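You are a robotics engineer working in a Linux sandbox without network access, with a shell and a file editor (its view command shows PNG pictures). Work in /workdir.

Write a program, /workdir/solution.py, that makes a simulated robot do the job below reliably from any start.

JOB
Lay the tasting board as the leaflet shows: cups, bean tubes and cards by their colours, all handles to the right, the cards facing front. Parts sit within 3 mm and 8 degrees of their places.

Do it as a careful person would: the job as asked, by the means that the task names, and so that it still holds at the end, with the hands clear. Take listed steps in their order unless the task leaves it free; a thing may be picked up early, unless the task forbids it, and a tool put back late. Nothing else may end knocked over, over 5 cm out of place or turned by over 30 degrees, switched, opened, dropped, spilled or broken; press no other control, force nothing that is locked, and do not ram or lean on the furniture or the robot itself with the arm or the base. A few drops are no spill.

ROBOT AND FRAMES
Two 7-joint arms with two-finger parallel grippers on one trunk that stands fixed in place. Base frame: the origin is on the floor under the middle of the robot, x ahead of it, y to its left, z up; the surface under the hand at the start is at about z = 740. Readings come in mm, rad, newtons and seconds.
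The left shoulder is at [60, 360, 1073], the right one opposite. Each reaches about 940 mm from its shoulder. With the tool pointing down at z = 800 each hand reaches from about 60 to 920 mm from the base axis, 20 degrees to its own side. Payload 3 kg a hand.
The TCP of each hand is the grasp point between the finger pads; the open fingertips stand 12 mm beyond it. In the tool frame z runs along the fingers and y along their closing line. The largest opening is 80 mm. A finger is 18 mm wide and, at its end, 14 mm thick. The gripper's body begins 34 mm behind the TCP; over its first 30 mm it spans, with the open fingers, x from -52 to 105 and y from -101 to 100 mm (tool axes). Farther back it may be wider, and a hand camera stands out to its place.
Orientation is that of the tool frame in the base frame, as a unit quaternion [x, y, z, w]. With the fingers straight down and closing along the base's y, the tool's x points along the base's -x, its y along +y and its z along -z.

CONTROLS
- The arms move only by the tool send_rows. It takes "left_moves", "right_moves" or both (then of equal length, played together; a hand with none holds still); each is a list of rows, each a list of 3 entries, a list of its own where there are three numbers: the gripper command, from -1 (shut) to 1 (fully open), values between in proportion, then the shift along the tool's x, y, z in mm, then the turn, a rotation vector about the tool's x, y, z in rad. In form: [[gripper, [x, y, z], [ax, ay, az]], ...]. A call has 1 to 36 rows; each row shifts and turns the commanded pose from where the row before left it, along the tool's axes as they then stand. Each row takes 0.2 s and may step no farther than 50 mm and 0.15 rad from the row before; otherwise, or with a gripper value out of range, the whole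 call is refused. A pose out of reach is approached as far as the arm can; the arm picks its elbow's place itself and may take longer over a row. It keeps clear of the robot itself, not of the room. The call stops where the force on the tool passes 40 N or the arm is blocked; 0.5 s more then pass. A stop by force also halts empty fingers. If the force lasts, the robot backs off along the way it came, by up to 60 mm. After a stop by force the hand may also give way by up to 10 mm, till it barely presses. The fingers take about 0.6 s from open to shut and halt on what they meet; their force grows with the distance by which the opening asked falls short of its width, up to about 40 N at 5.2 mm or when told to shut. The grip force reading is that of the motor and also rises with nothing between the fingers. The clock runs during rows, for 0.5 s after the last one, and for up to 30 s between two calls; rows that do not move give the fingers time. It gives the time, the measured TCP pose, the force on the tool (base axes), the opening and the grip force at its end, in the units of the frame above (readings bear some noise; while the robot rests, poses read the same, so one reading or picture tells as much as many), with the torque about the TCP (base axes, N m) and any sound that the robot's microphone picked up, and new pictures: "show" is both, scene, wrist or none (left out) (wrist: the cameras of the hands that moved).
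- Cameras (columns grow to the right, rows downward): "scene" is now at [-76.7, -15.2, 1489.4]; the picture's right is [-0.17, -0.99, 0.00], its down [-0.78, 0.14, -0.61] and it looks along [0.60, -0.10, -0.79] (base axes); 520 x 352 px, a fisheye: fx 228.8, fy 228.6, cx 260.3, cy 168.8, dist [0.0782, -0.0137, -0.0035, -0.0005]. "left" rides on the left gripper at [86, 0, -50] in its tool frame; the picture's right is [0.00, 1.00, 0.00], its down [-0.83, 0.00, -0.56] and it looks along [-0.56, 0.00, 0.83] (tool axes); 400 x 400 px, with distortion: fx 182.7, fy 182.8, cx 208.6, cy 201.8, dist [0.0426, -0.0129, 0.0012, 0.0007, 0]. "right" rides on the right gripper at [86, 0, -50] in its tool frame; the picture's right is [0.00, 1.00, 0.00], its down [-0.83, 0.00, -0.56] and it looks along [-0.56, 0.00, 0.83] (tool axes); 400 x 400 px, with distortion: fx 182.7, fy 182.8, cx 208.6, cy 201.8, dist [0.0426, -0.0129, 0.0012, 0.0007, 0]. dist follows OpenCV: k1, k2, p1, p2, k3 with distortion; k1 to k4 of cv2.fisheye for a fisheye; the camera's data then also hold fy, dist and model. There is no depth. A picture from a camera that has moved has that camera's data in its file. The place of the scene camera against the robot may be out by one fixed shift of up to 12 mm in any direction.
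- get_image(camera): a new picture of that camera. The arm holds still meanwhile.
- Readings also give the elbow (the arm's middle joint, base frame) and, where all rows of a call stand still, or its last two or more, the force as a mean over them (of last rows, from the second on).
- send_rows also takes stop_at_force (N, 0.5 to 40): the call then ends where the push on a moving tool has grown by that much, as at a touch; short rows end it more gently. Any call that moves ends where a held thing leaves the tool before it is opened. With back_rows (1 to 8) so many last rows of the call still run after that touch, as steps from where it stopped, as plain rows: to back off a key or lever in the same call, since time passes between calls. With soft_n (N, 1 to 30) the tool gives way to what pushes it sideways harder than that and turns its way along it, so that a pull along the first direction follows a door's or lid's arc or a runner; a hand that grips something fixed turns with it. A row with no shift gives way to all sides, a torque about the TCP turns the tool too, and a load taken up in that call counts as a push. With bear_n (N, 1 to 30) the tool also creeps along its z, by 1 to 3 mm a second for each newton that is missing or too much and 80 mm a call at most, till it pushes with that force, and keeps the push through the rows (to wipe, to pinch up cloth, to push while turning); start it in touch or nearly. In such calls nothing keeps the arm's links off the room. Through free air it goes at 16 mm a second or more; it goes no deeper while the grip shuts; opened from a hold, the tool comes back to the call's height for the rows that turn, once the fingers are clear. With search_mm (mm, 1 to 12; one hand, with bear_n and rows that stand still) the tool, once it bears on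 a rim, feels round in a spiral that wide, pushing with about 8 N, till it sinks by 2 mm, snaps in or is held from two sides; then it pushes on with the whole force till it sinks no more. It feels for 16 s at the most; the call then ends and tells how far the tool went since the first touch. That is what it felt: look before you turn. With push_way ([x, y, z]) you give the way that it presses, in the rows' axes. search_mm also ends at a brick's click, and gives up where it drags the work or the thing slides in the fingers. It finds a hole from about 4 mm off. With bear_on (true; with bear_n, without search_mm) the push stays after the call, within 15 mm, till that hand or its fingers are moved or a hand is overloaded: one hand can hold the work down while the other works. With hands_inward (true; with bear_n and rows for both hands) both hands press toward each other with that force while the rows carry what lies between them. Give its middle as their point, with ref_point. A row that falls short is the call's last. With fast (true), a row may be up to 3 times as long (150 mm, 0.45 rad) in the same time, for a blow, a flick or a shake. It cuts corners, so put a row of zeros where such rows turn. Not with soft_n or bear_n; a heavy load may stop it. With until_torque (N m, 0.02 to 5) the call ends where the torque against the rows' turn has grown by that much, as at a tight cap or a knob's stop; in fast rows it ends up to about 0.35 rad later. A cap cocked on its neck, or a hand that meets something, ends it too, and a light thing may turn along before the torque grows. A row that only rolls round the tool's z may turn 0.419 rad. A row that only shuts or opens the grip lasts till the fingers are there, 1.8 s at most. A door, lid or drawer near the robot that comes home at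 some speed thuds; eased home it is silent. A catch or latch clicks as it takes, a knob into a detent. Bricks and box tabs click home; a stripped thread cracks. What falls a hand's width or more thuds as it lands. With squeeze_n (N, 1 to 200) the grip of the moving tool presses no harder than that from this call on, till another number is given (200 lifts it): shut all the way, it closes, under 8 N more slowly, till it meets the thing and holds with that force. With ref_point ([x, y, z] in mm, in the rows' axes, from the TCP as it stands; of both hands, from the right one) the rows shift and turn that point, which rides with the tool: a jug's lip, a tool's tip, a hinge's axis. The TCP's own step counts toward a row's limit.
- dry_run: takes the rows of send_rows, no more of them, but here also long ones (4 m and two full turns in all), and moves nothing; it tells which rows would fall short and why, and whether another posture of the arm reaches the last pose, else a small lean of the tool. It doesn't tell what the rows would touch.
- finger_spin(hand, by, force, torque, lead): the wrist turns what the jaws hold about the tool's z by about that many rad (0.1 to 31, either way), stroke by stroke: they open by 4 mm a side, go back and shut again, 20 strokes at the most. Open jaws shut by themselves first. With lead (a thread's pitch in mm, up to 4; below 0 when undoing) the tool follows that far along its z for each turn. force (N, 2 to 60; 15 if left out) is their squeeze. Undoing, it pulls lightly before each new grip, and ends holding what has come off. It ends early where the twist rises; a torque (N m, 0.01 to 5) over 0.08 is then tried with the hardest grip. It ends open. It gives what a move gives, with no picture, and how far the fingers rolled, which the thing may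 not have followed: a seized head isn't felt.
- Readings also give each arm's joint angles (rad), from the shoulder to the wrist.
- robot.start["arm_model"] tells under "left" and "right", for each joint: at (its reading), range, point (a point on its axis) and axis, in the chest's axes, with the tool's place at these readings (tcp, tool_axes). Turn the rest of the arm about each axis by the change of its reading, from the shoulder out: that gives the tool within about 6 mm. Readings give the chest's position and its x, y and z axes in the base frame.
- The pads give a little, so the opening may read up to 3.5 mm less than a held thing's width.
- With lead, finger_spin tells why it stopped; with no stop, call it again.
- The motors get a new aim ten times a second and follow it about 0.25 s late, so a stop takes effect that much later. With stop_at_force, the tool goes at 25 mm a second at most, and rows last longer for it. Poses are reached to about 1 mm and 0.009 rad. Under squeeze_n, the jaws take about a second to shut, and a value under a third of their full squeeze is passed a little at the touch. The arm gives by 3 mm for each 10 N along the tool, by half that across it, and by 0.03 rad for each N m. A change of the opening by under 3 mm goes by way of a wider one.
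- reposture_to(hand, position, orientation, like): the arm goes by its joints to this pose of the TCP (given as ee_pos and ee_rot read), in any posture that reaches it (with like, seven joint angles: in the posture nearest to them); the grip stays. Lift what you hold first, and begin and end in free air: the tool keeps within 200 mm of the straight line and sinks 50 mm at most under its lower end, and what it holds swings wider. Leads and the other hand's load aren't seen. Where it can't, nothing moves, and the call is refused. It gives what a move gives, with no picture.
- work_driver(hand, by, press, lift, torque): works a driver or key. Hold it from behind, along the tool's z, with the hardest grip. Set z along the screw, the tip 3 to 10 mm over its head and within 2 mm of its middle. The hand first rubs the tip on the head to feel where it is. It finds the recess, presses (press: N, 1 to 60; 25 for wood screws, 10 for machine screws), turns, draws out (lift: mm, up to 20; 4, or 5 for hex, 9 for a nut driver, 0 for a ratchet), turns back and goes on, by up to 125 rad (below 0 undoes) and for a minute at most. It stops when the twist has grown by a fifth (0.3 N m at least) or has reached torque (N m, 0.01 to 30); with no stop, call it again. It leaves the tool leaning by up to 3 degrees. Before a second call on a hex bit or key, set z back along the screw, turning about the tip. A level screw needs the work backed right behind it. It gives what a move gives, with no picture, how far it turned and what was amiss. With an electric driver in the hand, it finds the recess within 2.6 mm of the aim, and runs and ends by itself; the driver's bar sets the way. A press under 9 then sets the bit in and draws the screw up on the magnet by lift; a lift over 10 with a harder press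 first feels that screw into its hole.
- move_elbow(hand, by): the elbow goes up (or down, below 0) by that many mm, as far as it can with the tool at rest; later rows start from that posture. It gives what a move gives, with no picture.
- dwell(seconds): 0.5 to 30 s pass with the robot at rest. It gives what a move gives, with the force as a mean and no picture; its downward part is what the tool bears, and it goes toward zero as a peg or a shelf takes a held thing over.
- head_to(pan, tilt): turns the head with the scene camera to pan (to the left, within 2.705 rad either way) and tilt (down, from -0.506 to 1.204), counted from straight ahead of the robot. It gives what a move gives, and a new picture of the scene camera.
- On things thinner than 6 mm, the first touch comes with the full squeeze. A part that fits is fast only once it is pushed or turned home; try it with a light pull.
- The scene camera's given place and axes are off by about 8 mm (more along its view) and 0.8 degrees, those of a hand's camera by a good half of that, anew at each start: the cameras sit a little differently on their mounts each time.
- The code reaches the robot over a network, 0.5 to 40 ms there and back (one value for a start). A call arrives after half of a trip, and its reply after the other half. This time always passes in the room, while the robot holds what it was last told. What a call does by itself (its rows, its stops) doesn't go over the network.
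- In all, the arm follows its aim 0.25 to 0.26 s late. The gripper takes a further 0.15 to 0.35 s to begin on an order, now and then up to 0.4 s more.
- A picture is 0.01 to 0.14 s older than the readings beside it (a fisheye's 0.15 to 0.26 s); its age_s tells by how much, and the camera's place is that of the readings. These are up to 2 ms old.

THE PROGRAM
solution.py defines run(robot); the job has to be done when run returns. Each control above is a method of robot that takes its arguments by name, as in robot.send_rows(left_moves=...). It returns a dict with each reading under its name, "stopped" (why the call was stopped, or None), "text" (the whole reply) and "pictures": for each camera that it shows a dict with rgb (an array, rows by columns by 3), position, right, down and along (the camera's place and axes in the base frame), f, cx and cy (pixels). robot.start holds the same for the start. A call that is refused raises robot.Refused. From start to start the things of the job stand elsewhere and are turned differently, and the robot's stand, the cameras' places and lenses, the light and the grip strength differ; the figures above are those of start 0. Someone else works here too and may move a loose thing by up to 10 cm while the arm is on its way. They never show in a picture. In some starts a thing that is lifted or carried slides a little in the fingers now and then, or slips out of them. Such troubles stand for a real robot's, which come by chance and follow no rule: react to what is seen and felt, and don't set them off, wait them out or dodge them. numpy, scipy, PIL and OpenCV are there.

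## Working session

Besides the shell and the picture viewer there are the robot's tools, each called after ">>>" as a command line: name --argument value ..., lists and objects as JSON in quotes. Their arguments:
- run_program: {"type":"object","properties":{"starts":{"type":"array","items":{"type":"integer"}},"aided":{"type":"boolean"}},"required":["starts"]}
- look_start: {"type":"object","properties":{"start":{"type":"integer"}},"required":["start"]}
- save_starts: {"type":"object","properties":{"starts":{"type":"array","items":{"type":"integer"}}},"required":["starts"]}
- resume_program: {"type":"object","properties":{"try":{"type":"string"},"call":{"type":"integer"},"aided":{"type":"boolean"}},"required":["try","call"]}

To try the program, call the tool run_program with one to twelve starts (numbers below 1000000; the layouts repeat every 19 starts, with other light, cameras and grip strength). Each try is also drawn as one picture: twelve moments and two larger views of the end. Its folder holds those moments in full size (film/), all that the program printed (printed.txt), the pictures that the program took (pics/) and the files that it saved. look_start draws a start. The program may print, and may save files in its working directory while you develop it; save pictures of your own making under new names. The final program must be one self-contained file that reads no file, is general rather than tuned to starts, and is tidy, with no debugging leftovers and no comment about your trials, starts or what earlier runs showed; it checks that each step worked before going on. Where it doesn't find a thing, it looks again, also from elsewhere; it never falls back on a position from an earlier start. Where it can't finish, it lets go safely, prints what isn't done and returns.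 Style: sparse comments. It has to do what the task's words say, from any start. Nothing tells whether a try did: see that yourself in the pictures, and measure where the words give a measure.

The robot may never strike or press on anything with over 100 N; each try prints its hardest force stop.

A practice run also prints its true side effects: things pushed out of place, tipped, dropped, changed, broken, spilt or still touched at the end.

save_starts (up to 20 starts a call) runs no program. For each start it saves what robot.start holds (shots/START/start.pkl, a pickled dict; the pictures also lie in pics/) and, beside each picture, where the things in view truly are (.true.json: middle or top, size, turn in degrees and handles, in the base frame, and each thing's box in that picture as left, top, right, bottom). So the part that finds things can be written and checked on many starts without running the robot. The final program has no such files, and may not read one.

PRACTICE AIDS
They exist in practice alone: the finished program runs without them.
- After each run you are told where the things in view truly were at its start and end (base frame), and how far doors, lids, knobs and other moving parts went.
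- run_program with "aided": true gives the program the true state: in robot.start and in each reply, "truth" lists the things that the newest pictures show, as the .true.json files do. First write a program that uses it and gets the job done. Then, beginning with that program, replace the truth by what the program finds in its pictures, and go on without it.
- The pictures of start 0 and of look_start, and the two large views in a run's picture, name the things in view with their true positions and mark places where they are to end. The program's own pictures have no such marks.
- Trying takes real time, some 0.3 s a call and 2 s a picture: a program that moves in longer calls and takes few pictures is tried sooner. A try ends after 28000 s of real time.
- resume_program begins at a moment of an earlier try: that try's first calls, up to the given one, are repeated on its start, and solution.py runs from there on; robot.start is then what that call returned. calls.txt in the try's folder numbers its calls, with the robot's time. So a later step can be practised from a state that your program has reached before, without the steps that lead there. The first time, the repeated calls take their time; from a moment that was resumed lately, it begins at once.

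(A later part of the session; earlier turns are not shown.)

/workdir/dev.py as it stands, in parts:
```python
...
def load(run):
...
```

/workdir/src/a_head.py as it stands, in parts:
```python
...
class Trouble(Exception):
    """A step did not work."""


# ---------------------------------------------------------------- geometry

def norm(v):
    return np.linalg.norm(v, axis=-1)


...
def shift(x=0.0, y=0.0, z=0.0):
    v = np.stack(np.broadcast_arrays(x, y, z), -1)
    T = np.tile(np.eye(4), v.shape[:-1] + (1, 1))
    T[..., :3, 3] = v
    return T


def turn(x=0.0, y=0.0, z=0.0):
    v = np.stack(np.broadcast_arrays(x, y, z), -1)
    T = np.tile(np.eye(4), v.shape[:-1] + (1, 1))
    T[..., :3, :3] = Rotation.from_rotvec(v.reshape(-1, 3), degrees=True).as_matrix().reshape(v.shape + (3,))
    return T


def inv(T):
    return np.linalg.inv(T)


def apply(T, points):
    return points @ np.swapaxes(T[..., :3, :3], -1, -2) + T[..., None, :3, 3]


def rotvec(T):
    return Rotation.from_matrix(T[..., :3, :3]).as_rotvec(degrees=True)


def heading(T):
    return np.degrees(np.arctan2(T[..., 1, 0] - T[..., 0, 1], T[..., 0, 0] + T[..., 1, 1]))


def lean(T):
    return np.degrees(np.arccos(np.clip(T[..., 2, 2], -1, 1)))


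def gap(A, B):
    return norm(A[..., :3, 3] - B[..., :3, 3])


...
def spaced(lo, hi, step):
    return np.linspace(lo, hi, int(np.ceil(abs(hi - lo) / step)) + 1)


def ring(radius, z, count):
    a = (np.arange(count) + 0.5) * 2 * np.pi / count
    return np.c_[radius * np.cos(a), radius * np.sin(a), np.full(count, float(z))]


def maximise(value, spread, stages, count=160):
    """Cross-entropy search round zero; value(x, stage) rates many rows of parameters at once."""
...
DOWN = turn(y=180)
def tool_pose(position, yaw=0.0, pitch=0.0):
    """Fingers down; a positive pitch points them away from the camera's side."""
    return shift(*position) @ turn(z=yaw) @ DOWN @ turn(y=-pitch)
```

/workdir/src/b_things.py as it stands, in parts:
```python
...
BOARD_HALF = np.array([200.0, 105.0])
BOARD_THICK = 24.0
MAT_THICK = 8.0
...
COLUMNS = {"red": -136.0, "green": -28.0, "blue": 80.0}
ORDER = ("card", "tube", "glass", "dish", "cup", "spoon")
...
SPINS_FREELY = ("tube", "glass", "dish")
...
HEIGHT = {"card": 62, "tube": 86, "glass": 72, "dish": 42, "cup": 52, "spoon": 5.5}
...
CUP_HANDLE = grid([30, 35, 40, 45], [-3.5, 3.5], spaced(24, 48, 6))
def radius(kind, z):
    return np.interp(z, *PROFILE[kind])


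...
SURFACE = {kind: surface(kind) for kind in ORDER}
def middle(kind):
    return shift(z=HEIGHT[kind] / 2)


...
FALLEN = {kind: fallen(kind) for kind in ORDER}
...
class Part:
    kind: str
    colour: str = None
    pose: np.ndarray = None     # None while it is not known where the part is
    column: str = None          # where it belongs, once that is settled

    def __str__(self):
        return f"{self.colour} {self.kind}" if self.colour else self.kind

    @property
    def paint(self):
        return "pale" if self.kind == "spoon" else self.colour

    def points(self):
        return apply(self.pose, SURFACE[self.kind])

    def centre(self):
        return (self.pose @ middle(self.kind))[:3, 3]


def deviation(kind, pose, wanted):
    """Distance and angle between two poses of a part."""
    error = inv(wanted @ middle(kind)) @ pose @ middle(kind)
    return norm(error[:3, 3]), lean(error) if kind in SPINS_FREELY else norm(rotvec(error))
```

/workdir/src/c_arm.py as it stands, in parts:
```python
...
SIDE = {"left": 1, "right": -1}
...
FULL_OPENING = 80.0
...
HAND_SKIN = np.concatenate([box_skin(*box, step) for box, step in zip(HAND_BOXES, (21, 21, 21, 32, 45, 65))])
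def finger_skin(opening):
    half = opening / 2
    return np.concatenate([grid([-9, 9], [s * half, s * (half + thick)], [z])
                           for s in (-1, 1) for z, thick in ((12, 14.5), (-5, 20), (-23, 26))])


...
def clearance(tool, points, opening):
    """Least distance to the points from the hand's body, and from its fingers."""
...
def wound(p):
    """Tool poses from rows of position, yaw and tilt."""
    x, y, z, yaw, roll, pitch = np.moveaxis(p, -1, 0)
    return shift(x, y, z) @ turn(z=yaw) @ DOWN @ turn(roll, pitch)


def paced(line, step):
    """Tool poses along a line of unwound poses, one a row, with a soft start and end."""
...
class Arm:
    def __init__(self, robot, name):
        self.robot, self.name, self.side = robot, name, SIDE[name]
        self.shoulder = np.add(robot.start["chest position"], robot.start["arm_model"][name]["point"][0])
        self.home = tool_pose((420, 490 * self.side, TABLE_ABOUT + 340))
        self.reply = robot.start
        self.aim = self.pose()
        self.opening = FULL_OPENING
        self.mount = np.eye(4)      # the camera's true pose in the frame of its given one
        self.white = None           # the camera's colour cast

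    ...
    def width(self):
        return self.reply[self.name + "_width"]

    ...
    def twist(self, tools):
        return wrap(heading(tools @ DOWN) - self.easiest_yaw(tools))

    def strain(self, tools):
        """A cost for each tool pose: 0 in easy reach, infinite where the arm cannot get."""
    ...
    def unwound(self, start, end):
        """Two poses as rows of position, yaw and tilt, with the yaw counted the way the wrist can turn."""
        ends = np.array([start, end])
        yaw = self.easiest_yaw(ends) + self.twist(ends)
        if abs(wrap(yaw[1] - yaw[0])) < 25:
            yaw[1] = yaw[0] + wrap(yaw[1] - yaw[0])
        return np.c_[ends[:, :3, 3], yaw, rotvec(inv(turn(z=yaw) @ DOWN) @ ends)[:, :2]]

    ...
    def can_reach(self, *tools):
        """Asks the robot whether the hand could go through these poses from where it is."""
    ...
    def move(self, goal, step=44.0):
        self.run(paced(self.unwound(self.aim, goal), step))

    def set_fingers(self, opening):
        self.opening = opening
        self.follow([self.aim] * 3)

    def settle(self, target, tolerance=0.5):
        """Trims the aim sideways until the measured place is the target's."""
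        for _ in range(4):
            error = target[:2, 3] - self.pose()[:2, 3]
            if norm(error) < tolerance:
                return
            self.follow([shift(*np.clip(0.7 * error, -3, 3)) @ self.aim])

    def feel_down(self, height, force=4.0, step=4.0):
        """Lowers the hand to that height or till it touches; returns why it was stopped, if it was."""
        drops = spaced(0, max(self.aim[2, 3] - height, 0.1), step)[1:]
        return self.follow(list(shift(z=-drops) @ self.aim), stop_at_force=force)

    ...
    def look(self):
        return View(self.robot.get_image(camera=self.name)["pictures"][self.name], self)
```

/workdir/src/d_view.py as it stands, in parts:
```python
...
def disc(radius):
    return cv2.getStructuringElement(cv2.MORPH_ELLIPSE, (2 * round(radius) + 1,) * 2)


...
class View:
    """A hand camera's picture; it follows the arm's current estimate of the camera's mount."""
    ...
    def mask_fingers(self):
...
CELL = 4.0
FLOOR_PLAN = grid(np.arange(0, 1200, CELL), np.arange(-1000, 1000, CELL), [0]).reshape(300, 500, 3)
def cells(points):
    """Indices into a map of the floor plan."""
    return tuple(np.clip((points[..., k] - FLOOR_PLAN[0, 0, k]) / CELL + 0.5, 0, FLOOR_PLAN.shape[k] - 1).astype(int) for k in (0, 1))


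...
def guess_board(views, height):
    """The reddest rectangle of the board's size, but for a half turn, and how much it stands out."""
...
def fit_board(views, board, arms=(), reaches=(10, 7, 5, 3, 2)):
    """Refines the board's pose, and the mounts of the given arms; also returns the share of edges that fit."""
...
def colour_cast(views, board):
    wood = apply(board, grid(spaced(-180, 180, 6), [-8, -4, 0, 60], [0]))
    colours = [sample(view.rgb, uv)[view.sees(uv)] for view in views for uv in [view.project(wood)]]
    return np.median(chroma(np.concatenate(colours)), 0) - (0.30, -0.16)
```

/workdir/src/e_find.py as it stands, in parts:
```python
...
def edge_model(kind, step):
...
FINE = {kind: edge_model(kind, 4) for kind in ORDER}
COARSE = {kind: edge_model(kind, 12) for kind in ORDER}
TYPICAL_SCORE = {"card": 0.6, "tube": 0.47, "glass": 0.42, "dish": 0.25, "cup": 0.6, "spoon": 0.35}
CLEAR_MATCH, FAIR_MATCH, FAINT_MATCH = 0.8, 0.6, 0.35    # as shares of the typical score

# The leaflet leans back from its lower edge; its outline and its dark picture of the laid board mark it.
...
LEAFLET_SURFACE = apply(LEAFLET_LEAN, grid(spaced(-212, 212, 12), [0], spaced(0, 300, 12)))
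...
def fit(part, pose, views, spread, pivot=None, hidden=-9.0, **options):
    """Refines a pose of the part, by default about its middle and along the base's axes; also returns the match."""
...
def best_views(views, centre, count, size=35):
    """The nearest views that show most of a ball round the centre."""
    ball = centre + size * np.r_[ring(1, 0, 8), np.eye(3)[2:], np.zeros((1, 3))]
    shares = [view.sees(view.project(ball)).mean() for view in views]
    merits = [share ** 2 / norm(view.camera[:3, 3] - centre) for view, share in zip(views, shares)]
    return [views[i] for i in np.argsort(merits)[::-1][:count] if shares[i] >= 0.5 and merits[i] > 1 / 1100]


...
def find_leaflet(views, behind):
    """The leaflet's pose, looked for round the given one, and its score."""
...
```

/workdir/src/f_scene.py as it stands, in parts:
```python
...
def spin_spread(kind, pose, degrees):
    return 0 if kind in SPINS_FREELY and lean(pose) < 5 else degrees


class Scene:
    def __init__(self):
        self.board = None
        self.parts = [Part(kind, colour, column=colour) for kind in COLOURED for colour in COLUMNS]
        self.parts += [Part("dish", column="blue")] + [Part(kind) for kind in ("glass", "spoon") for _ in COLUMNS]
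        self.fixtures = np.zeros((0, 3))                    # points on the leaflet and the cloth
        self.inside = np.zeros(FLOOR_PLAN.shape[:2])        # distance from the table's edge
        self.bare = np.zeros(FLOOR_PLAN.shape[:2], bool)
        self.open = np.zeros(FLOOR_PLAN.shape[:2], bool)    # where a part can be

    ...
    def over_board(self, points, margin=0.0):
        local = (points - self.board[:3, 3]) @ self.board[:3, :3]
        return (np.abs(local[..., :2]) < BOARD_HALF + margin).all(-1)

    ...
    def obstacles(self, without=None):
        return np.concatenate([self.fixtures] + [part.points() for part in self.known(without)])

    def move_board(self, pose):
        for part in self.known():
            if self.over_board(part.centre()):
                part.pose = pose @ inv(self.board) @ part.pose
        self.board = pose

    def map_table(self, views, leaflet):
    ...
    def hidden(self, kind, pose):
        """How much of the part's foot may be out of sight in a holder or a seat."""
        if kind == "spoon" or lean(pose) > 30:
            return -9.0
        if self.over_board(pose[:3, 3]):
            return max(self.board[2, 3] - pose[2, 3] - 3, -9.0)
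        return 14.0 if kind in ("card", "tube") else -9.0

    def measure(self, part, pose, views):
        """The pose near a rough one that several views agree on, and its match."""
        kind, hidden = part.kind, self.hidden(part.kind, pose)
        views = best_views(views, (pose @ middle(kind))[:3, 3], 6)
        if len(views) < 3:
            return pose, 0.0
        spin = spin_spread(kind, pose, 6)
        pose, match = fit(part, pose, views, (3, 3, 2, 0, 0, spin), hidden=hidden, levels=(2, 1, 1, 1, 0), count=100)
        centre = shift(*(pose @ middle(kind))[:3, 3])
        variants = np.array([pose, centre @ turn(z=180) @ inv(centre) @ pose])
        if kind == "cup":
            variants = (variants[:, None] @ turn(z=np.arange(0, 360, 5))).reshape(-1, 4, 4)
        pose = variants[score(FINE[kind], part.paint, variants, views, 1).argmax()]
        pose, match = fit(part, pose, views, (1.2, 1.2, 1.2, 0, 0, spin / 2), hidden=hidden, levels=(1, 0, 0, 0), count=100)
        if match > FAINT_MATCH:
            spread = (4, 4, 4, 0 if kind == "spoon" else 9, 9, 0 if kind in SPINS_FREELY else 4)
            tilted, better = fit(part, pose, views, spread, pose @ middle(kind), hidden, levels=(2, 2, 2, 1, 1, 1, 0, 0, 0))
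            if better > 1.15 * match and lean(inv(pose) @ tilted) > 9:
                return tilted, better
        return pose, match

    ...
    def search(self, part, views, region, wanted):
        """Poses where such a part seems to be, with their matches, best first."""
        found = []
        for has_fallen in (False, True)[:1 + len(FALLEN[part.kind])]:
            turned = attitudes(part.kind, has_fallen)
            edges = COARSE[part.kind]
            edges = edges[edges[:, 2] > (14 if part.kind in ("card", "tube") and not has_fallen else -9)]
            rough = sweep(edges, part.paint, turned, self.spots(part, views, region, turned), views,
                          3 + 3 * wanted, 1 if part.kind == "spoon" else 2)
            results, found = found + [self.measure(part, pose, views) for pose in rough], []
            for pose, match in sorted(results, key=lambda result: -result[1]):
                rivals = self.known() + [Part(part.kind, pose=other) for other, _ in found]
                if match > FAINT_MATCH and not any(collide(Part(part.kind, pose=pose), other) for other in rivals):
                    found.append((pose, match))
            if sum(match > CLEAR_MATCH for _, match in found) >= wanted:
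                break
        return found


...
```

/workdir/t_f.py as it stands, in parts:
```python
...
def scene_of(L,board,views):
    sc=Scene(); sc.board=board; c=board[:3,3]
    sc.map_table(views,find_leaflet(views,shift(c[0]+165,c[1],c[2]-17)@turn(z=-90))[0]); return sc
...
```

```bash
cd /workdir && python - <<'EOF'
s=open('src/e_find.py').read()
s=s.replace('''COARSE = {kind: edge_model(kind, 12) for kind in ORDER}
TYPICAL_SCORE = {"card": 0.6, "tube": 0.47, "glass": 0.42, "dish": 0.25, "cup": 0.6, "spoon": 0.35}
CLEAR_MATCH, FAIR_MATCH, FAINT_MATCH = 0.8, 0.6, 0.35    # as shares of the typical score
''','''COARSE = {kind: edge_model(kind, 7 if kind == "spoon" else 12) for kind in ORDER}
TYPICAL_SCORE = {"card": 0.6, "tube": 0.52, "glass": 0.38, "dish": 0.21, "cup": 0.64, "spoon": 0.32}
CLEAR_MATCH, FAIR_MATCH, FAINT_MATCH = 0.8, 0.58, 0.38    # as shares of the typical score
''')
open('src/e_find.py','w').write(s)
s=open('src/f_scene.py').read()
s=s.replace('''        centre = shift(*(pose @ middle(kind))[:3, 3])
        variants''','''        if match < 0.6 * FAINT_MATCH:
            return pose, match
        centre = shift(*(pose @ middle(kind))[:3, 3])
        variants''')
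s=s.replace("3 + 3 * wanted, 1 if","(12 if part.kind == \"spoon\" else 4) * (1 + wanted), 1 if")
open('src/f_scene.py','w').write(s)
s=open('src/c_arm.py').read()
s=s.replace('''        self.mount = np.eye(4) ''','''        self.load = None            # the part in the fingers
        self.held = None            # its pose in the tool frame
        self.mount = np.eye(4) ''')
open('src/c_arm.py','w').write(s)
EOF
cat > src/g_plan.py <<'EOF'
# ---------------------------------------------------------------- grasps and routes

@dataclass
class Grasp:
    tool: np.ndarray        # in the part's frame
    contact: np.ndarray     # the point of the part between the pads
    width: float
    cost: float


def grasps(kind):
    found = []

    def add(contact, yaw, pitch, beyond, width, cost):
        """The fingertips reach that far beyond the contact."""
        tool = tool_pose(contact, yaw, pitch) @ shift(z=beyond - 12)
        fingers = clearance(tool, CUP_HANDLE, width + 6)[1] if kind == "cup" else np.inf
        room = min(clearance(tool, SURFACE[kind], width)[0] - 2, fingers)
        if room > 1:
            found.append(Grasp(tool, np.array(contact, float), width, cost + max(5 / room - 1, 0)))

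    if kind == "card":
        for yaw, side in itertools.product((90, 270), (-1, 1)):
            for pitch in (0, 15, 30, 35, 40, 45, 50, 55, 60)[side > 0:]:
                add((0, 0, 56), yaw, side * pitch, 9, 60.0, 0.0)
            for z in (25, 33):
                add((0, 0, z), yaw, side * 90, 1, 60.0, 1.0)
        for yaw, pitch in itertools.product((0, 180), (-30, -15, 0, 15, 30)):
            add((0, 0, 52), yaw, pitch, 9, 2.0, 3.0)
    elif kind == "spoon":
        for yaw, x in itertools.product((0, 180), (-8, 4, 16, 26, 32, 37)):
            add((x, 0, 2.2), yaw, 0, 2, 7.0, (x / 50) ** 2 + yaw / 600)
    else:
        below = {"tube": (22, 13, 40), "glass": (16, 10, 30), "dish": (13, 8), "cup": (11, 6, 22, 32)}[kind]
        for (rank, under), pitch, side, beyond, yaw in itertools.product(
                enumerate(below), (0, 15, 30, 40, 50, 60, 75, 88), (-1, 1), (9, 4), range(0, 360, 15)):
            if pitch or side > 0:
                z = HEIGHT[kind] - under
                add((0, 0, z), yaw, side * pitch, beyond, 2 * radius(kind, z), 0.3 * rank + 0.8 * (beyond < 9))
    return found


def awkwardness(tools):
    """A cost for fingers that do not point down or do not close on the level."""
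    tilt, slope = 180 - lean(tools), np.degrees(np.arcsin(np.abs(tools[..., 2, 1]).clip(0, 1)))
    return np.where((tilt > 63) | (slope > 17), np.inf, (tilt / 45) ** 2 + (slope / 12) ** 2)


def spun(kind, poses):
    return (poses[:, None] @ turn(z=np.arange(0, 360, 15 if kind in SPINS_FREELY else 360))).reshape(-1, 4, 4)


@dataclass
class Plan:
    arm: Arm
    grasp: Grasp
    goal: np.ndarray        # the part's pose when it is let go
    rest: np.ndarray        # and when it has settled
    take_opening: float
    put_opening: float
    cost: float


class Planner:
    def __init__(self, scene, arms):
        self.scene, self.arms = scene, arms
        self.grasps = {kind: grasps(kind) for kind in ORDER}
        self.shunned = {arm: [] for arm in arms}    # tool poses that did not work

    def headroom(self, points):
        scene = self.scene
        ground = np.where(scene.over_board(points, 1.5), BOARD_THICK, MAT_THICK * ~scene.bare[cells(points)])
        return points[:, 2] - scene.table - ground

    def crowding(self, part, pose, grasp, others):
        """A cost for the lack of room round a hand that comes straight down, and the gap for each finger."""
        tool = pose @ grasp.tool
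        body, fingers = np.min([clearance(shift(z=up) @ tool, others, grasp.width) for up in (0, 25)], 0)
        body = min(body, self.headroom(apply(tool, HAND_SKIN)).min())
        tips = apply(tool, finger_skin(grasp.width + 8))
        low = tips[:, 2] - apply(pose, SURFACE[part.kind])[:, 2].min()
        low = np.where(self.scene.over_board(tips, 1.5) | self.scene.over_board(pose[:3, 3], 40), self.headroom(tips), low).min()
        is_flat = part.kind == "spoon" or grasp.contact[2] < 40 and part.kind == "card"
        if body < 2 or fingers < 3.5 or low < (-4 if is_flat else 0.8):
            return np.inf, 0
        return max(14 / body - 1, 0) + max(10 / fingers - 1, 0) + (0 if is_flat else max(3 / low - 1, 0)), np.clip(fingers - 2.5, 2.5, 8)

    def effort(self, arm, tools):
        cost = awkwardness(tools) + np.maximum(arm.strain(tools), arm.strain(shift(z=70) @ tools))
        for bad in self.shunned[arm]:
            cost += 6 * ((gap(tools, bad) < 9) & ((tools[..., :3, :3] * bad[:3, :3]).sum((-1, -2)) > 2.85))
        return cost + np.maximum(-arm.side * tools[..., 1, 3], 0) / 300

    def direct(self, part, goals):
        """The cheapest way for one arm to carry the part to one of the goals, or None."""
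        options = [g for g in self.grasps[part.kind] if np.isfinite(awkwardness(part.pose @ g.tool))]
        if not options or not len(goals):
            return None
        tools = np.array([g.tool for g in options])
        take, put = part.pose @ tools, goals[:, None] @ tools
        costs = np.array([self.effort(arm, take) + self.effort(arm, put) + np.abs(arm.twist(take) - arm.twist(put)) / 400
                          + np.abs(heading(take @ DOWN)) / 900 for arm in self.arms])
        costs += np.array([g.cost for g in options]) + gap(goals, part.pose)[:, None] / 300
        known = self.scene.known(without=part)
        others = np.concatenate([self.scene.fixtures] + [other.points() for other in known if other.column != "moving"])
        rooms, best = {}, None

        def room(pose, grasp):
            key = (pose @ grasp.tool).round(2).tobytes()
            if key not in rooms:
                rooms[key] = self.crowding(part, pose, grasp, others[norm(others - pose[:3, 3]) < 330])
            return rooms[key]

        for a, j, i in zip(*np.unravel_index(np.argsort(costs, None)[:np.isfinite(costs).sum()], costs.shape)):
            grasp, bound = options[i], np.inf if best is None else best.cost
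            if costs[a, j, i] > bound - 0.1:
                break
            first, wide = room(part.pose, grasp)
            if costs[a, j, i] + first < bound:
                second, narrow = room(goals[j], grasp)
                if costs[a, j, i] + first + second < bound:
                    best = Plan(self.arms[a], grasp, goals[j], goals[j], min(grasp.width + 2 * wide, FULL_OPENING),
                                grasp.width + 2 * min(narrow, 4), costs[a, j, i] + first + second)
        return best

    def free_spots(self, part):
        """Points on the bare table, well apart and near the part, where it can be put down."""
        scene = self.scene
        room = CELL * ndimage.distance_transform_edt(scene.bare & ~scene.over_board(FLOOR_PLAN))
        spots = FLOOR_PLAN[(room > 44) & (scene.inside > 52) & scene.open] + (0, 0, scene.table)
        spots = spots[cKDTree(scene.obstacles(without=part)[:, :2]).query(spots[:, :2])[0] > 55]
        chosen = []
        while len(spots) and len(chosen) < 10:
            chosen.append(spots[(norm(spots - part.centre()) + norm(spots - scene.board[:3, 3])).argmin()])
            spots = spots[norm(spots - chosen[-1]) > 70]
        return shift(*np.reshape(chosen, (-1, 3)).T)

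    def halts(self, part, seat):
        """Poses where the part can wait for a better grasp: upright ones first, then lying ones."""
        kind = part.kind
        if kind == "card":
            upright = (seat @ turn(z=180))[None]
            sides = [self.scene.board @ turn(z=90 * k) @ shift(along, BOARD_HALF[1 - k % 2] - 8)
                     for k in range(4) for along in spaced(-1, 1, 0.25 + 0.25 * (k % 2)) * (BOARD_HALF[k % 2] - 40)]
            face_up = part.pose[2, 1] < 0
            lying = np.array(sides) @ (FALLEN[kind][0] if face_up else turn(z=180) @ FALLEN[kind][1])
            others = cKDTree(self.scene.obstacles(without=part))
            lying = lying[[others.query(apply(T, SURFACE[kind]))[0].min() > 8 for T in lying]]
        else:
            spots = self.free_spots(part)
            upright = (spots[:, None] @ turn(z=np.arange(0, 360, 30))).reshape(-1, 4, 4)
            now = shift(*-part.centre()[:2], -part.points()[:, 2].min()) @ part.pose
            lying = (spots[:, None] @ turn(z=np.arange(0, 360, 30)) @ now).reshape(-1, 4, 4)
        return [upright] + [lying] * bool(lean(part.pose) > 45)

    def plan(self, part, seat):
        """The next carry that takes the part to its seat or to a halt on the way, or None."""
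        goals = spun(part.kind, seat[None])
        if part.kind == "spoon":
            rolls = np.array([0, -6, 6, -12, 12])
            goals = shift(z=2.5 + 0.3 * np.abs(rolls)) @ seat @ turn(x=rolls)
        best = self.direct(part, goals)
        if best is not None:
            best.rest = seat if part.kind == "spoon" else best.goal
            if best.cost < 9:
                return best
        start = part.pose
        for halts in self.halts(part, seat):
            left = halts
            for _ in range(8):
                first = self.direct(part, left)
                if first is None:
                    break
                part.pose = first.goal
                second = self.direct(part, goals)
                part.pose = start
                if second is not None:
                    return first if best is None or first.cost + second.cost < best.cost else best
                left = left[(gap(left, first.goal) > 50) | ((left[:, :3, :3] * first.goal[:3, :3]).sum((1, 2)) < 2.4)]
            if best is not None:
                break
            goals = np.r_[goals, halts]
        return best

    def route(self, arm, goal):
        """Rows that take the hand over everything to the goal, or to a safe height above it.

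        A load is kept low and away from the table's edge, in case it slips.
        """
        scene, loaded = self.scene, arm.load is not None
        low = loaded and len(scene.known()) == len(scene.parts)
        heights = np.full(FLOOR_PLAN.shape[:2], scene.table + (BOARD_THICK if low else 100), np.float32)
        points = scene.obstacles(without=arm.load)
        np.maximum.at(heights, cells(points), points[:, 2])
        heights = cv2.dilate(heights, disc(3 if loaded else 5)) + 12
        body = np.r_[HAND_SKIN, finger_skin(arm.width() if loaded else FULL_OPENING)]
        if loaded:
            body = np.r_[body, apply(arm.held, SURFACE[arm.load.kind])]

        start, end = arm.unwound(arm.aim, goal)
        s = np.linspace(0, 1, int(max(norm((end - start)[:2]) / 10, norm((end - start)[3:]) / 5, 12)))
        line = start + np.outer(s, end - start)
        body = apply(wound(line), body)
        bends = np.sin(np.pi * np.outer(s, (1, 2, 3)))

        def bent(x):
            aside = bends @ x.reshape(-1, 3, 2)
            lift = (heights[cells(body[..., :2] + aside[:, :, None])] - body[..., 2]).max(-1).clip(0)
            z = line[:, 2] + ndimage.maximum_filter1d(lift, 3, mode="nearest")
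            z = np.minimum(np.maximum.accumulate(z, 1), np.maximum.accumulate(z[:, ::-1], 1)[:, ::-1])
            return np.dstack([line[:, :2] + aside, z, np.broadcast_to(line[:, 3:], z.shape + (3,))])

        def value(x, _):
            paths = bent(x)
            toll = 1 + np.minimum(arm.strain(wound(paths)), 30) + (paths[..., 2] - line[:, 2]) / (12 if loaded else 80)
            if loaded:
                toll += np.maximum(1 - scene.inside[cells(paths)] / 110, 0) * 8
            return -(toll[:, 1:] * (norm(np.diff(paths[..., :2], axis=1)) + 2)).sum(1) / 300

        size = min(norm((end - start)[:2]) / 4 + 15, 70)
        path = bent(maximise(value, size * np.repeat((1, 0.6, 0.4), 2), range(5 if loaded else 2), 80))[0]
        step = 20 if loaded else 44
        rise = paced(np.array([start, path[0]]), step) if path[0, 2] > start[2] + 0.5 else []
        return rise + paced(path, step)


EOF
sed -i 's/        known = self.scene.known(without=part)\n//' src/g_plan.py && python - <<'EOF'
s=open('/workdir/src/g_plan.py').read()
s=s.replace('''        known = self.scene.known(without=part)
        others = np.concatenate([self.scene.fixtures] + [other.points() for other in known if other.column != "moving"])
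''','''        others = self.scene.obstacles(without=part)
''')
open('/workdir/src/g_plan.py','w').write(s)
EOF
cat > src/h_job.py <<'EOF'
# ---------------------------------------------------------------- the job

# Viewpoints for the left hand, mirrored for the right one: ahead of and beside the board's middle, height, yaw, pitch.
CALIBRATION_VIEWS = ((-20, 0, 260, 0, -25), (-20, 0, 240, 60, -15), (-20, 0, 240, -120, -15), (-20, 0, 220, -30, 12),
                     (-20, 60, 200, 0, -25))
SURVEY_VIEWS = ((-140, 70), (-140, 230), (0, 290), (150, 260), (160, 420), (150, 580), (0, 600), (0, 440), (-140, 390),
                (-140, 540))
SEATED = 2.4, 6.0       # distance and angle within which a part counts as seated
PROBES = [(0, 0), (0, 0)] + [r * np.array([np.cos(a), np.sin(a)]) for r in (1.0, 2.0, 3.0)
                             for a in np.radians((0, 180, 90, 270)) + (r == 2) * np.pi / 4]


class Job:
    def __init__(self, robot):
        self.arms = [Arm(robot, name) for name in SIDE]
        self.scene = Scene()
        self.planner = Planner(self.scene, self.arms)

    # ------------------------------------------------------------ moving and looking

    def travel(self, arm, goal):
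        for other in self.arms:
            if other is not arm and goal is not arm.home and gap(other.aim, other.home) > 30:
                self.travel(other, other.home)
        arm.run(self.planner.route(arm, goal))

    def pictures(self, arm, viewpoints):
        views = []
        for viewpoint in viewpoints:
            try:
                self.travel(arm, viewpoint)
            except Trouble as why:
                print(why)
            views.append(arm.look())
        return views

    def look_round(self, centre, height, spread):
        arm = min(self.arms, key=lambda a: norm(a.shoulder[:2] - centre[:2]))
        targets = np.r_[ring(spread, 0, 4), [[0, 0, 0]]] + (centre[0] + 10, centre[1], self.scene.table)
        return self.pictures(arm, [arm.viewpoint(target, height, 0, -24) for target in targets])

    def look_over_table(self, offset=0.0, yaw=0.0):
        x, y = self.scene.board[:2, 3]
        return [view for arm in self.arms for view in self.pictures(arm, [
            arm.viewpoint((x + ahead + offset, y + (aside + offset) * arm.side, self.scene.table), 245, yaw * arm.side, -22)
            for ahead, aside in SURVEY_VIEWS])]

    def spot_board(self):
        for x, y in ((560, 30), (560, -250), (560, 300), (400, 0), (720, 0)):
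            arm = self.arms[y < 0]
            views = self.pictures(arm, [arm.viewpoint((x, y, self.scene.table), 420, 0, -14)])
            board, contrast = guess_board(views, self.scene.table + BOARD_THICK)
            if contrast > 0.11:
                yield board

    def find_board(self):
        """Locates the board and, with it as the gauge, the hands' cameras; returns the pictures of it."""
        for rough in self.spot_board():
            views = [view for arm in self.arms for view in self.pictures(arm, [
                arm.viewpoint(rough[:3, 3] + (ahead, aside * arm.side, 0), height, yaw * arm.side, pitch)
                for ahead, aside, height, yaw, pitch in CALIBRATION_VIEWS])]
            rough = guess_board(views, rough[2, 3])[0]
            for half_turn in (180, 0):
                for arm in self.arms:
                    arm.mount = np.eye(4)
                board, share = fit_board(views, rough @ turn(z=half_turn), self.arms)
                if share > 0.75:
                    self.scene.board = board
                    for view in views:
                        if view.arm.white is None:
                            view.arm.white = colour_cast([v for v in views if v.arm is view.arm], board)
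                        view.mask_fingers()
                    return views
        raise Trouble("the board was not found")

    def follow_board(self):
        """Finds the board again after it seemed to have moved."""
        for rough in itertools.chain([self.scene.board], self.spot_board()):
            views = self.look_round(rough[:3, 3], 270, 90)
            starts = [rough, guess_board(views, rough[2, 3])[0]]
            board, share = max((fit_board(views, T @ turn(z=half_turn)) for T in starts for half_turn in (0, 180)),
                               key=lambda result: result[1])
            if share > 0.55:
                return self.scene.move_board(board)
        raise Trouble("the board was lost from sight")

    def survey(self):
        scene = self.scene
        views = self.find_board()
        behind = shift(scene.board[0, 3] + 170, scene.board[1, 3], scene.table + 7) @ turn(z=-90)
        leaflet, value = find_leaflet(views, behind)
        if value < 0.3:
            views += self.look_round(behind[:3, 3], 420, 120)
            leaflet, value = find_leaflet(views, behind)
        if value < 0.3:
            raise Trouble("the leaflet, which stands in the hands' way, was not found")
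        scene.fixtures = apply(leaflet, LEAFLET_SURFACE)
        views += self.look_over_table()
        scene.map_table(views, leaflet)
        self.take_stock(views, scene.open)

    def take_stock(self, views, region):
        """Measures the parts that are known in the region, and searches it for those that are missing."""
        scene = self.scene
        for part in scene.known():
            if region[cells(part.centre())] and len(best_views(views, part.centre(), 3)) == 3:
                pose, match = scene.measure(part, part.pose, views)
                stays = deviation(part.kind, pose, part.pose)[0] < 3
                part.pose = pose if match > (FAINT_MATCH if stays else CLEAR_MATCH) else None
        missing = [part for part in scene.parts if part.pose is None]
        for _, group in itertools.groupby(missing, str):
            group, doubtful = list(group), []
            for pose, match in scene.search(group[0], views, region, len(group))[:len(group) + 3]:
                if group and match < CLEAR_MATCH:
                    closer = self.look_round((pose @ middle(group[0].kind))[:3, 3], 190, 55)
                    pose, match = scene.measure(group[0], pose, closer)
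                if group and match >= CLEAR_MATCH:
                    group.pop().pose = pose
                elif match > FAIR_MATCH:
                    doubtful.append((match, pose))
            for part, (_, pose) in zip(group, sorted(doubtful, key=lambda result: -result[0])):
                part.pose = pose

    def review(self, centre):
        self.take_stock(self.look_round(centre, 250, 85), norm(FLOOR_PLAN[..., :2] - centre[:2]) < 190)

    def sight(self, arm, part, pose, tolerance, needed):
        """The part's pose in a new picture, which has to show it near the given pose."""
        spread = (2.5, 2.5, 0, 0, 0, spin_spread(part.kind, pose, 4))
        seen, match = fit(part, pose, [arm.look()], spread, hidden=self.scene.hidden(part.kind, pose))
        distance, angle = deviation(part.kind, seen, pose)
        if match < needed or distance > tolerance or angle > 10:
            raise Trouble(f"the {part} is not where it should be")
        return seen

    # ------------------------------------------------------------ carrying one part

    def check_grip(self, arm, grasp):
        if not max(grasp.width - 9, 0.4 * grasp.width) < arm.width() < grasp.width + 5:
            arm.load = None
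            raise Trouble(f"the {arm.name} hand holds nothing")

    def take(self, part, plan, needed):
        arm, grasp = plan.arm, plan.grasp
        self.travel(arm, shift(z=70) @ part.pose @ grasp.tool)
        part.pose = self.sight(arm, part, part.pose, 4, needed)
        tool = part.pose @ grasp.tool
        arm.opening = plan.take_opening
        arm.move(shift(z=max(part.points()[:, 2].max() - tool[2, 3] + 24, 25)) @ tool, step=25)
        arm.settle(tool)
        arm.feel_down(tool[2, 3] - 0.6)
        if gap(arm.pose(), tool) > 3:
            self.planner.shunned[arm].append(tool)
            raise Trouble(f"something is in the way at the {part}")
        part.pose = self.sight(arm, part, part.pose, 3, FAINT_MATCH)
        arm.set_fingers(0)
        held = inv(arm.pose()) @ part.pose
        arm.load, arm.held = part, shift(y=-apply(held, grasp.contact[None])[0, 1]) @ held
        try:
            self.check_grip(arm, grasp)
        except Trouble:
            self.planner.shunned[arm].append(tool)
            raise
        arm.move(shift(z=22) @ arm.aim, step=8)

    def check_load(self, arm, grasp, view):
        """Follows the part if it has slid or swung in the fingers."""
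        part, tool = arm.load, arm.pose()
        pose = tool @ arm.held
        pivot = tool @ shift(z=3)
        seen, match = fit(part, pose, [view], (1.2, 0, 1.2, 0, 2, 1.5 * (part.kind in ("card", "spoon"))), pivot, levels=(1, 1, 0, 0, 0))
        for start in [pivot @ shift(x, 0, z) @ inv(pivot) @ pose for x, z in ((0, 0), (0, 9), (9, 0), (-9, 0))]:
            other, better = fit(part, start, [view], (4, 0, 4, 0, 9, 0), pivot, levels=(2, 2, 2, 1, 1, 1, 0, 0, 0))
            if better > match + 0.12:
                seen, match = other, better
        if part.kind == "cup":
            seen, match = fit(part, seen, [view], (0.5, 0.5, 0, 0, 0, 4), seen, levels=(1, 1, 0, 0))
        distance, angle = deviation(part.kind, seen, pose)
        if match > FAINT_MATCH and (distance > 1.2 or angle > 3):
            arm.held = inv(tool) @ seen

    def check_board(self, view, goal):
        """Follows small shifts of the board; returns the goal where it is now."""
        scene = self.scene
        board, share = fit_board([view], scene.board, reaches=(6, 4, 2))
        moved = board @ inv(scene.board) @ goal
        if share < 0.25 or gap(moved, goal) > 5:
            other = next(arm for arm in self.arms if arm is not view.arm)
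            raise BoardMoved(f"the board is not where the {view.arm.name} hand expects it")
        if share < 0.5 or gap(moved, goal) < 1:
            return goal
        scene.move_board(board)
        return moved

    def put(self, plan, goal):
        """Takes the load to the goal and lowers it there, trying again nearby while it catches on a rim."""
        arm, part, scene = plan.arm, plan.arm.load, self.scene
        on_board = scene.over_board(goal[:3, 3])
        depth = max(scene.board[2, 3] - apply(goal, SURFACE[part.kind])[:, 2].min(), 0) if on_board else 0
        self.travel(arm, goal @ inv(arm.held))
        for count, probe in enumerate(PROBES):
            self.check_grip(arm, plan.grasp)
            if count % 4 < 2:
                view = arm.look()
                self.check_load(arm, plan.grasp, view)
                if on_board and not count:
                    goal = self.check_board(view, goal)
            tool = shift(*probe) @ goal @ inv(arm.held)
            arm.move(shift(z=max(arm.aim[2, 3] - tool[2, 3], depth + 8)) @ tool, step=8)
            arm.move(shift(z=depth + 5) @ tool, step=12)
            arm.settle(tool, 0.4)
            arm.feel_down(tool[2, 3] - 3, force=5, step=2)
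            self.check_grip(arm, plan.grasp)
            if arm.pose()[2, 3] - tool[2, 3] < max(depth - 8, 4 if depth > 5 else 9):
                return goal
            arm.move(shift(z=depth + 12) @ tool, step=8)
        raise Trouble(f"the {part} does not go down")

    def let_go(self, arm, opening):
        arm.load = None
        arm.set_fingers(opening)
        arm.move(shift(z=25) @ arm.aim, step=8)
        arm.move(shift(z=45) @ arm.aim, step=25)
        arm.set_fingers(FULL_OPENING)

    def carry(self, part, plan, needed):
        arm, origin = plan.arm, part.pose
        try:
            self.take(part, plan, needed)
            goal = self.put(plan, plan.goal)
        except Trouble:
            self.back_off(plan, origin)
            raise
        part.pose = goal @ inv(plan.goal) @ plan.rest
        self.let_go(arm, plan.put_opening)
        part.pose = self.sight(arm, part, part.pose, 5, FAINT_MATCH)

    def back_off(self, plan, origin):
        """Frees the hand after a failed step; a part that it still holds goes back where it came from."""
        arm, part = plan.arm, plan.arm.load
        if part is not None:
            try:
                self.check_grip(arm, plan.grasp)
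                self.planner.shunned[arm].append(plan.goal @ plan.grasp.tool)
                self.travel(arm, origin @ inv(arm.held))
            except Trouble as why:
                print(why)
            if arm.load is not None:
                arm.feel_down(arm.aim[2, 3] + self.scene.table - apply(arm.aim @ arm.held, SURFACE[part.kind])[:, 2].min() - 5)
            part.pose = arm.pose() @ arm.held
        if arm.opening < FULL_OPENING:
            self.let_go(arm, max(arm.opening, plan.put_opening))

    # ------------------------------------------------------------ laying the board

    def is_seated(self, part, column, limits=SEATED):
        return part.pose is not None and all(np.less(deviation(part.kind, part.pose, self.scene.seat(part.kind, column)), limits))

    def choose(self, kind, column):
        """The part for this seat: the one of its colour, else the nearest that has no seat yet."""
        seat = self.scene.seat(kind, column)
        free = [part for part in self.scene.known() if part.kind == kind and part.colour in (None, column)
                and not any(self.is_seated(part, other) for other in COLUMNS if other != column and not part.colour)]
        return min(free, key=lambda part: gap(part.pose, seat), default=None)

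    def feasible_plan(self, part, seat):
        for _ in range(8):
            plan = self.planner.plan(part, seat)
            if plan is None:
                break
            take, put = part.pose @ plan.grasp.tool, plan.goal @ plan.grasp.tool
            way = shift(z=70) @ take, take, shift(z=40) @ take, shift(z=40) @ put, put, shift(z=70) @ put
            if plan.arm.can_reach(*way):
                return plan
            self.planner.shunned[plan.arm].append(put if plan.arm.can_reach(*way[:3]) else take)
        return None

    def lay(self, kind, column):
        searches, needed = 0, FAIR_MATCH
        for _ in range(10):
            part = self.choose(kind, column)
            if part is None:
                searches += 1
                if searches > 2:
                    return
                self.take_stock(self.look_over_table(*((50, 25), (-35, -25))[searches - 1]), self.scene.open)
                continue
            if self.is_seated(part, column):
                return
            plan = self.feasible_plan(part, self.scene.seat(kind, column))
            if plan is None:
                return print(f"no way was found to move the {part}")
            before = part.pose
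            try:
                self.carry(part, plan, needed)
                if self.is_seated(part, column):
                    return
                self.review(part.centre())
            except Trouble as why:
                print(why)
                self.review(part.centre())
                if isinstance(why, BoardMoved):
                    self.follow_board()
            needed = FAINT_MATCH if part.pose is not None and gap(part.pose, before) < 3 else FAIR_MATCH

    def unfinished(self, limits=SEATED):
        seats = [(kind, column) for kind in ORDER for column in (["blue"] if kind == "dish" else COLUMNS)]
        return [(kind, column) for kind, column in seats
                if not any(part.kind == kind and part.colour in (None, column) and self.is_seated(part, column, limits)
                           for part in self.scene.known())]

    def inspect(self):
        scene = self.scene
        targets = apply(scene.board, np.array([[-170, 70, 0], [-170, -80, 0], [-20, -80, 0], [-20, 70, 0], [150, 70, 0], [150, -80, 0]]))
        arm = self.arms[bool(scene.board[1, 3] < 0)]
        views = self.pictures(arm, [arm.viewpoint(target + (20, 0, 0), 230, 0, -24) for target in targets])
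        board, share = fit_board(views, scene.board, reaches=(5, 3, 2))
        if share > 0.5:
            scene.move_board(board)
        else:
            self.follow_board()
        self.take_stock(views, scene.over_board(FLOOR_PLAN, 60))

    def work(self):
        for arm in self.arms:
            self.travel(arm, arm.home)
        self.survey()
        for _ in range(3):
            for kind, column in self.unfinished():
                self.lay(kind, column)
            self.inspect()
            if not self.unfinished():
                break

    def finish(self):
        for arm in self.arms:
            try:
                self.travel(arm, arm.home)
            except Trouble as why:
                print(why)
        left = self.unfinished((3, 8))
        print("Not done: " + ", ".join(f"{kind} of the {column} column" for kind, column in left) if left else "The board is laid.")


def run(robot):
    job = Job(robot)
    try:
        job.work()
    except (Trouble, robot.Refused) as why:
        print("Gave up:", why)
    job.finish()
EOF
python - <<'EOF'
s=open('/workdir/src/a_head.py').read()
s=s.replace('''    """A step did not work."""

''','''    """A step did not work."""


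class BoardMoved(Trouble):
    """The board is no longer where it was."""

''')
open('/workdir/src/a_head.py','w').write(s)
s=open('/workdir/src/h_job.py').read()
s=s.replace("            other = next(arm for arm in self.arms if arm is not view.arm)\n","")
open('/workdir/src/h_job.py','w').write(s)
s=open('/workdir/src/f_scene.py').read()
s=s.replace("Part(kind, colour, column=colour)","Part(kind, colour)").replace('Part("dish", column="blue")','Part("dish")')
open('/workdir/src/f_scene.py','w').write(s)
s=open('/workdir/src/b_things.py').read()
s=s.replace("    column: str = None          # where it belongs, once that is settled\n","")
open('/workdir/src/b_things.py','w').write(s)
EOF
cat > exp/hooks.py <<'EOF'


# ======== development hooks
import pickle, time, sys, traceback
LOG = []; TXT = open('trace.txt', 'w'); T0 = time.time(); JOB = []
def note(*a):
    TXT.write(' '.join(str(np.round(x, 1).tolist() if isinstance(x, (np.ndarray, float, np.floating)) else x) for x in a) + '\n'); TXT.flush()
def print(*a):
    note('!!', *a); sys.stdout.write(' '.join(map(str, a))[:110] + '\n')
def _look(self):
    r = self.robot.get_image(camera=self.name); f = sys._getframe(1); tag = f.f_code.co_name
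    if tag in ('sight', 'pictures'):
        f = f.f_back; tag = f.f_code.co_name
    LOG.append(dict(tag=tag, hand=self.name, pic=r['pictures'][self.name], truth=r.get('truth'), tool=self.pose(), width=self.width(), held=self.held, load=self.load and (self.load.kind, self.load.colour),
                    parts=[(p.kind, p.colour, p.pose) for p in JOB[0].scene.parts], board=JOB[0].scene.board, clock=self.reply['clock']))
    return View(r['pictures'][self.name], self)
Arm.look = _look
def _wrap(owner, name, after=None, before=None):
    old = getattr(owner, name) if owner else globals()[name]
    def new(*a, **k):
        state = before(*a, **k) if before else None
        r = old(*a, **k)
        if after: after(r, state, *a, **k)
        return r
    setattr(owner, name, new) if owner else globals().__setitem__(name, new)
def _fit(r, _, part, pose, views, *a, **k):
    if sys._getframe(2).f_code.co_name == 'sight': note('   sight', len(LOG) - 1, str(part), 'm', int(r[1] * 100), 'd', np.array(deviation(part.kind, r[0], pose)))
    FITS.append(r[1])
FITS = []
_wrap(None, 'fit', _fit)
_wrap(Job, '__init__', lambda r, s, self, robot: JOB.append(self))
_wrap(Job, 'find_board', lambda r, s, self: (LOG.append(dict(tag='board', board=self.scene.board, mounts={a.name: a.mount for a in self.arms}, white={a.name: a.white for a in self.arms})), note('board', self.scene.board[:3, 3], heading(self.scene.board))))
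_wrap(Scene, 'map_table', lambda r, s, self, v, l: LOG.append(dict(tag='map', maps=(self.fixtures, self.inside.astype(np.float16), self.bare, self.open))))
_wrap(Scene, 'search', lambda r, t, self, part, *a: note('  search', str(part), [(int(m * 100), *T[:3, 3].round().astype(int).tolist(), int(lean(T))) for T, m in r], int(time.time() - t), 's'), lambda *a: time.time())
_wrap(Scene, 'measure', lambda r, s, self, part, pose, views: sys._getframe(2).f_code.co_name == 'take_stock' and note('  measure', len(LOG) - 1, str(part), int(r[1] * 100), r[0][:3, 3], 'd', np.array(deviation(part.kind, r[0], pose))))
_wrap(Job, 'feasible_plan', lambda p, t, self, part, seat: p and note('== plan', str(part), p.arm.name, 'contact', p.grasp.contact, 'tilt', 180 - lean(part.pose @ p.grasp.tool), 180 - lean(p.goal @ p.grasp.tool), 'cost', p.cost, 'seat' if gap(p.goal, seat) < 8 else 'HALT', 'shun', sum(map(len, self.planner.shunned.values())), 'took', time.time() - t, 'real', int(time.time() - T0)), lambda *a: time.time())
def _load(r, held, self, arm, grasp, view):
    note('   load', len(LOG) - 1, 'm', [int(m * 100) for m in FITS], 'd', (arm.held - held)[:3, 3], norm(rotvec(inv(held) @ arm.held)), 'w', arm.width())
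_wrap(Job, 'check_load', _load, lambda self, arm, *a: (FITS.clear(), arm.held)[1])
_wrap(None, 'fit_board', lambda r, s, views, board, *a, **k: note('   board fit', len(views), int(r[1] * 100), (r[0] - board)[:2, 3]))
_wrap(Arm, 'feel_down', lambda r, s, self, h, **k: note('   down', self.pose()[2, 3] - h, np.array(self.reply[self.name + '_force']), (r or '')[:30]))
_run = run
def run(robot):
    LOG.append(dict(tag='start', truth=robot.start.get('truth')))
    try: _run(robot)
    except Exception: note(traceback.format_exc()); raise
    finally:
        note('real', int(time.time() - T0)); pickle.dump(LOG, open('log.pkl', 'wb'))
EOF
./mk.sh && cat > t_p.py <<'EOF'
from t_f import *
for run in sys.argv[1:]:
    L,arms,board,views,parts=load(run); sc=scene_of(L,board,views); t=time.time(); w=[]
    for p in parts:
        if p.tilt>20: p.pose=max((sc.measure(p,shift(*p.centre()[:2],740)@turn(z=y)@FALLEN['glass'][0],views) for y in range(0,360,15)),key=lambda r:r[1])[0] if run[-1]=='6' else shift(*p.centre()[:2],740)@turn(z=7)@FALLEN['glass'][0]
    sc.parts=parts; J=Job.__new__(Job); J.arms=list(arms.values()); J.scene=sc; J.planner=Planner(sc,J.arms); t1=time.time()-t
    for kind,col in J.unfinished():
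        for k in range(4):
            p=J.choose(kind,col)
            if p is None or J.is_seated(p,col): break
            t=time.time(); pl=J.feasible_plan(p,sc.seat(kind,col))
            if not pl: w.append(f'{kind} NONE'); break
            a=pl.arm; a.aim=p.pose@pl.grasp.tool; a.load=p; a.held=inv(pl.grasp.tool); a.l=dict(width=pl.grasp.width); r=J.planner.route(a,pl.goal@pl.grasp.tool); a.load=None
            h=max(apply(T@a.held,SURFACE[kind])[:,2].min() for T in r)-764
            w.append(f"{kind}:{a.name[0]}{pl.cost:.1f}/h{h:.0f}"+(f"/t{180-lean(a.aim):.0f},{180-lean(pl.goal@pl.grasp.tool):.0f}" if lean(pl.goal@pl.grasp.tool)<178 or lean(a.aim)<178 else '')+(f"[{time.time()-t:.0f}s]" if time.time()-t>3 else '')); p.pose=pl.rest
    print(run[9:],'%.0fs'%t1,' '.join(w),flush=True)
EOF
export OMP_NUM_THREADS=1; timeout 400 python t_p.py 013_start{6,4} > o1.txt 2>&1 & timeout 400 python t_p.py 013_start{12,15} > o2.txt 2>&1; wait; cat o1.txt o2.txt
```

```text
1485 solution.py
6 4s card:r3.2/h12/t15,15 card:r2.0/h12 card:r1.5/h12/t15,15 tube:r1.8/h12 tube:r1.3/h12 tube:r0.9/h12 glass:l0.5/h12 glass:l0.7/h12 glass:l6.4/h26/t57,30 dish:l3.2/h13/t15,15 cup:l1.5/h39/t15,15 cup:l2.4/h12 cup:l3.0/h12/t15,15 spoon:r4.5/h17/t0,6 spoon:r3.9/h22/t0,6 spoon:r3.6/h34/t0,6
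4 2s card:r2.4/h12 card:r1.8/h12 card:l3.2/h12/t15,15 tube:r1.6/h12 tube:r1.5/h12/t15,15 tube:r0.8/h12 glass:l0.5/h12 glass:r0.8/h12 glass:r1.4/h33 dish:r2.2/h12 cup:l1.5/h39/t15,15 cup:r3.2/h12 cup:l3.0/h14/t15,15 spoon:r5.5/h25/t0,6 spoon:r4.5/h34/t0,6 spoon:r4.2/h22/t0,6
12 2s card:r2.7/h12 card:r2.0/h12 card:r1.7/h12 tube:r2.0/h12 tube:r1.3/h12 tube:r0.9/h12 glass:l0.5/h13 glass:l0.3/h12 glass:l3.0/h16/t27,60 glass:l1.4/h61 glass:l2.4/h48 cup:l1.6/h40/t15,15 cup:l2.4/h54 cup:l2.8/h30/t15,15 spoon:r4.8/h35/t0,6 spoon:r3.9/h35/t0,6 spoon:r3.6/h35/t0,6
15 2s card:r1.7/h11 card:r2.1/h12 card:r2.0/h11/t15,15 tube:r0.9/h11 tube:r1.2/h24 tube:r1.6/h11 glass:r2.7/h34/t15,15 glass:l1.7/h11 glass:l1.0/h11 dish:l0.7/h13 cup NONE cup:l3.6/h19 cup:l2.6/h19 spoon:r3.6/h32 spoon:r2.7/h52/t0,6 spoon:r3.4/h48/t0,6
```

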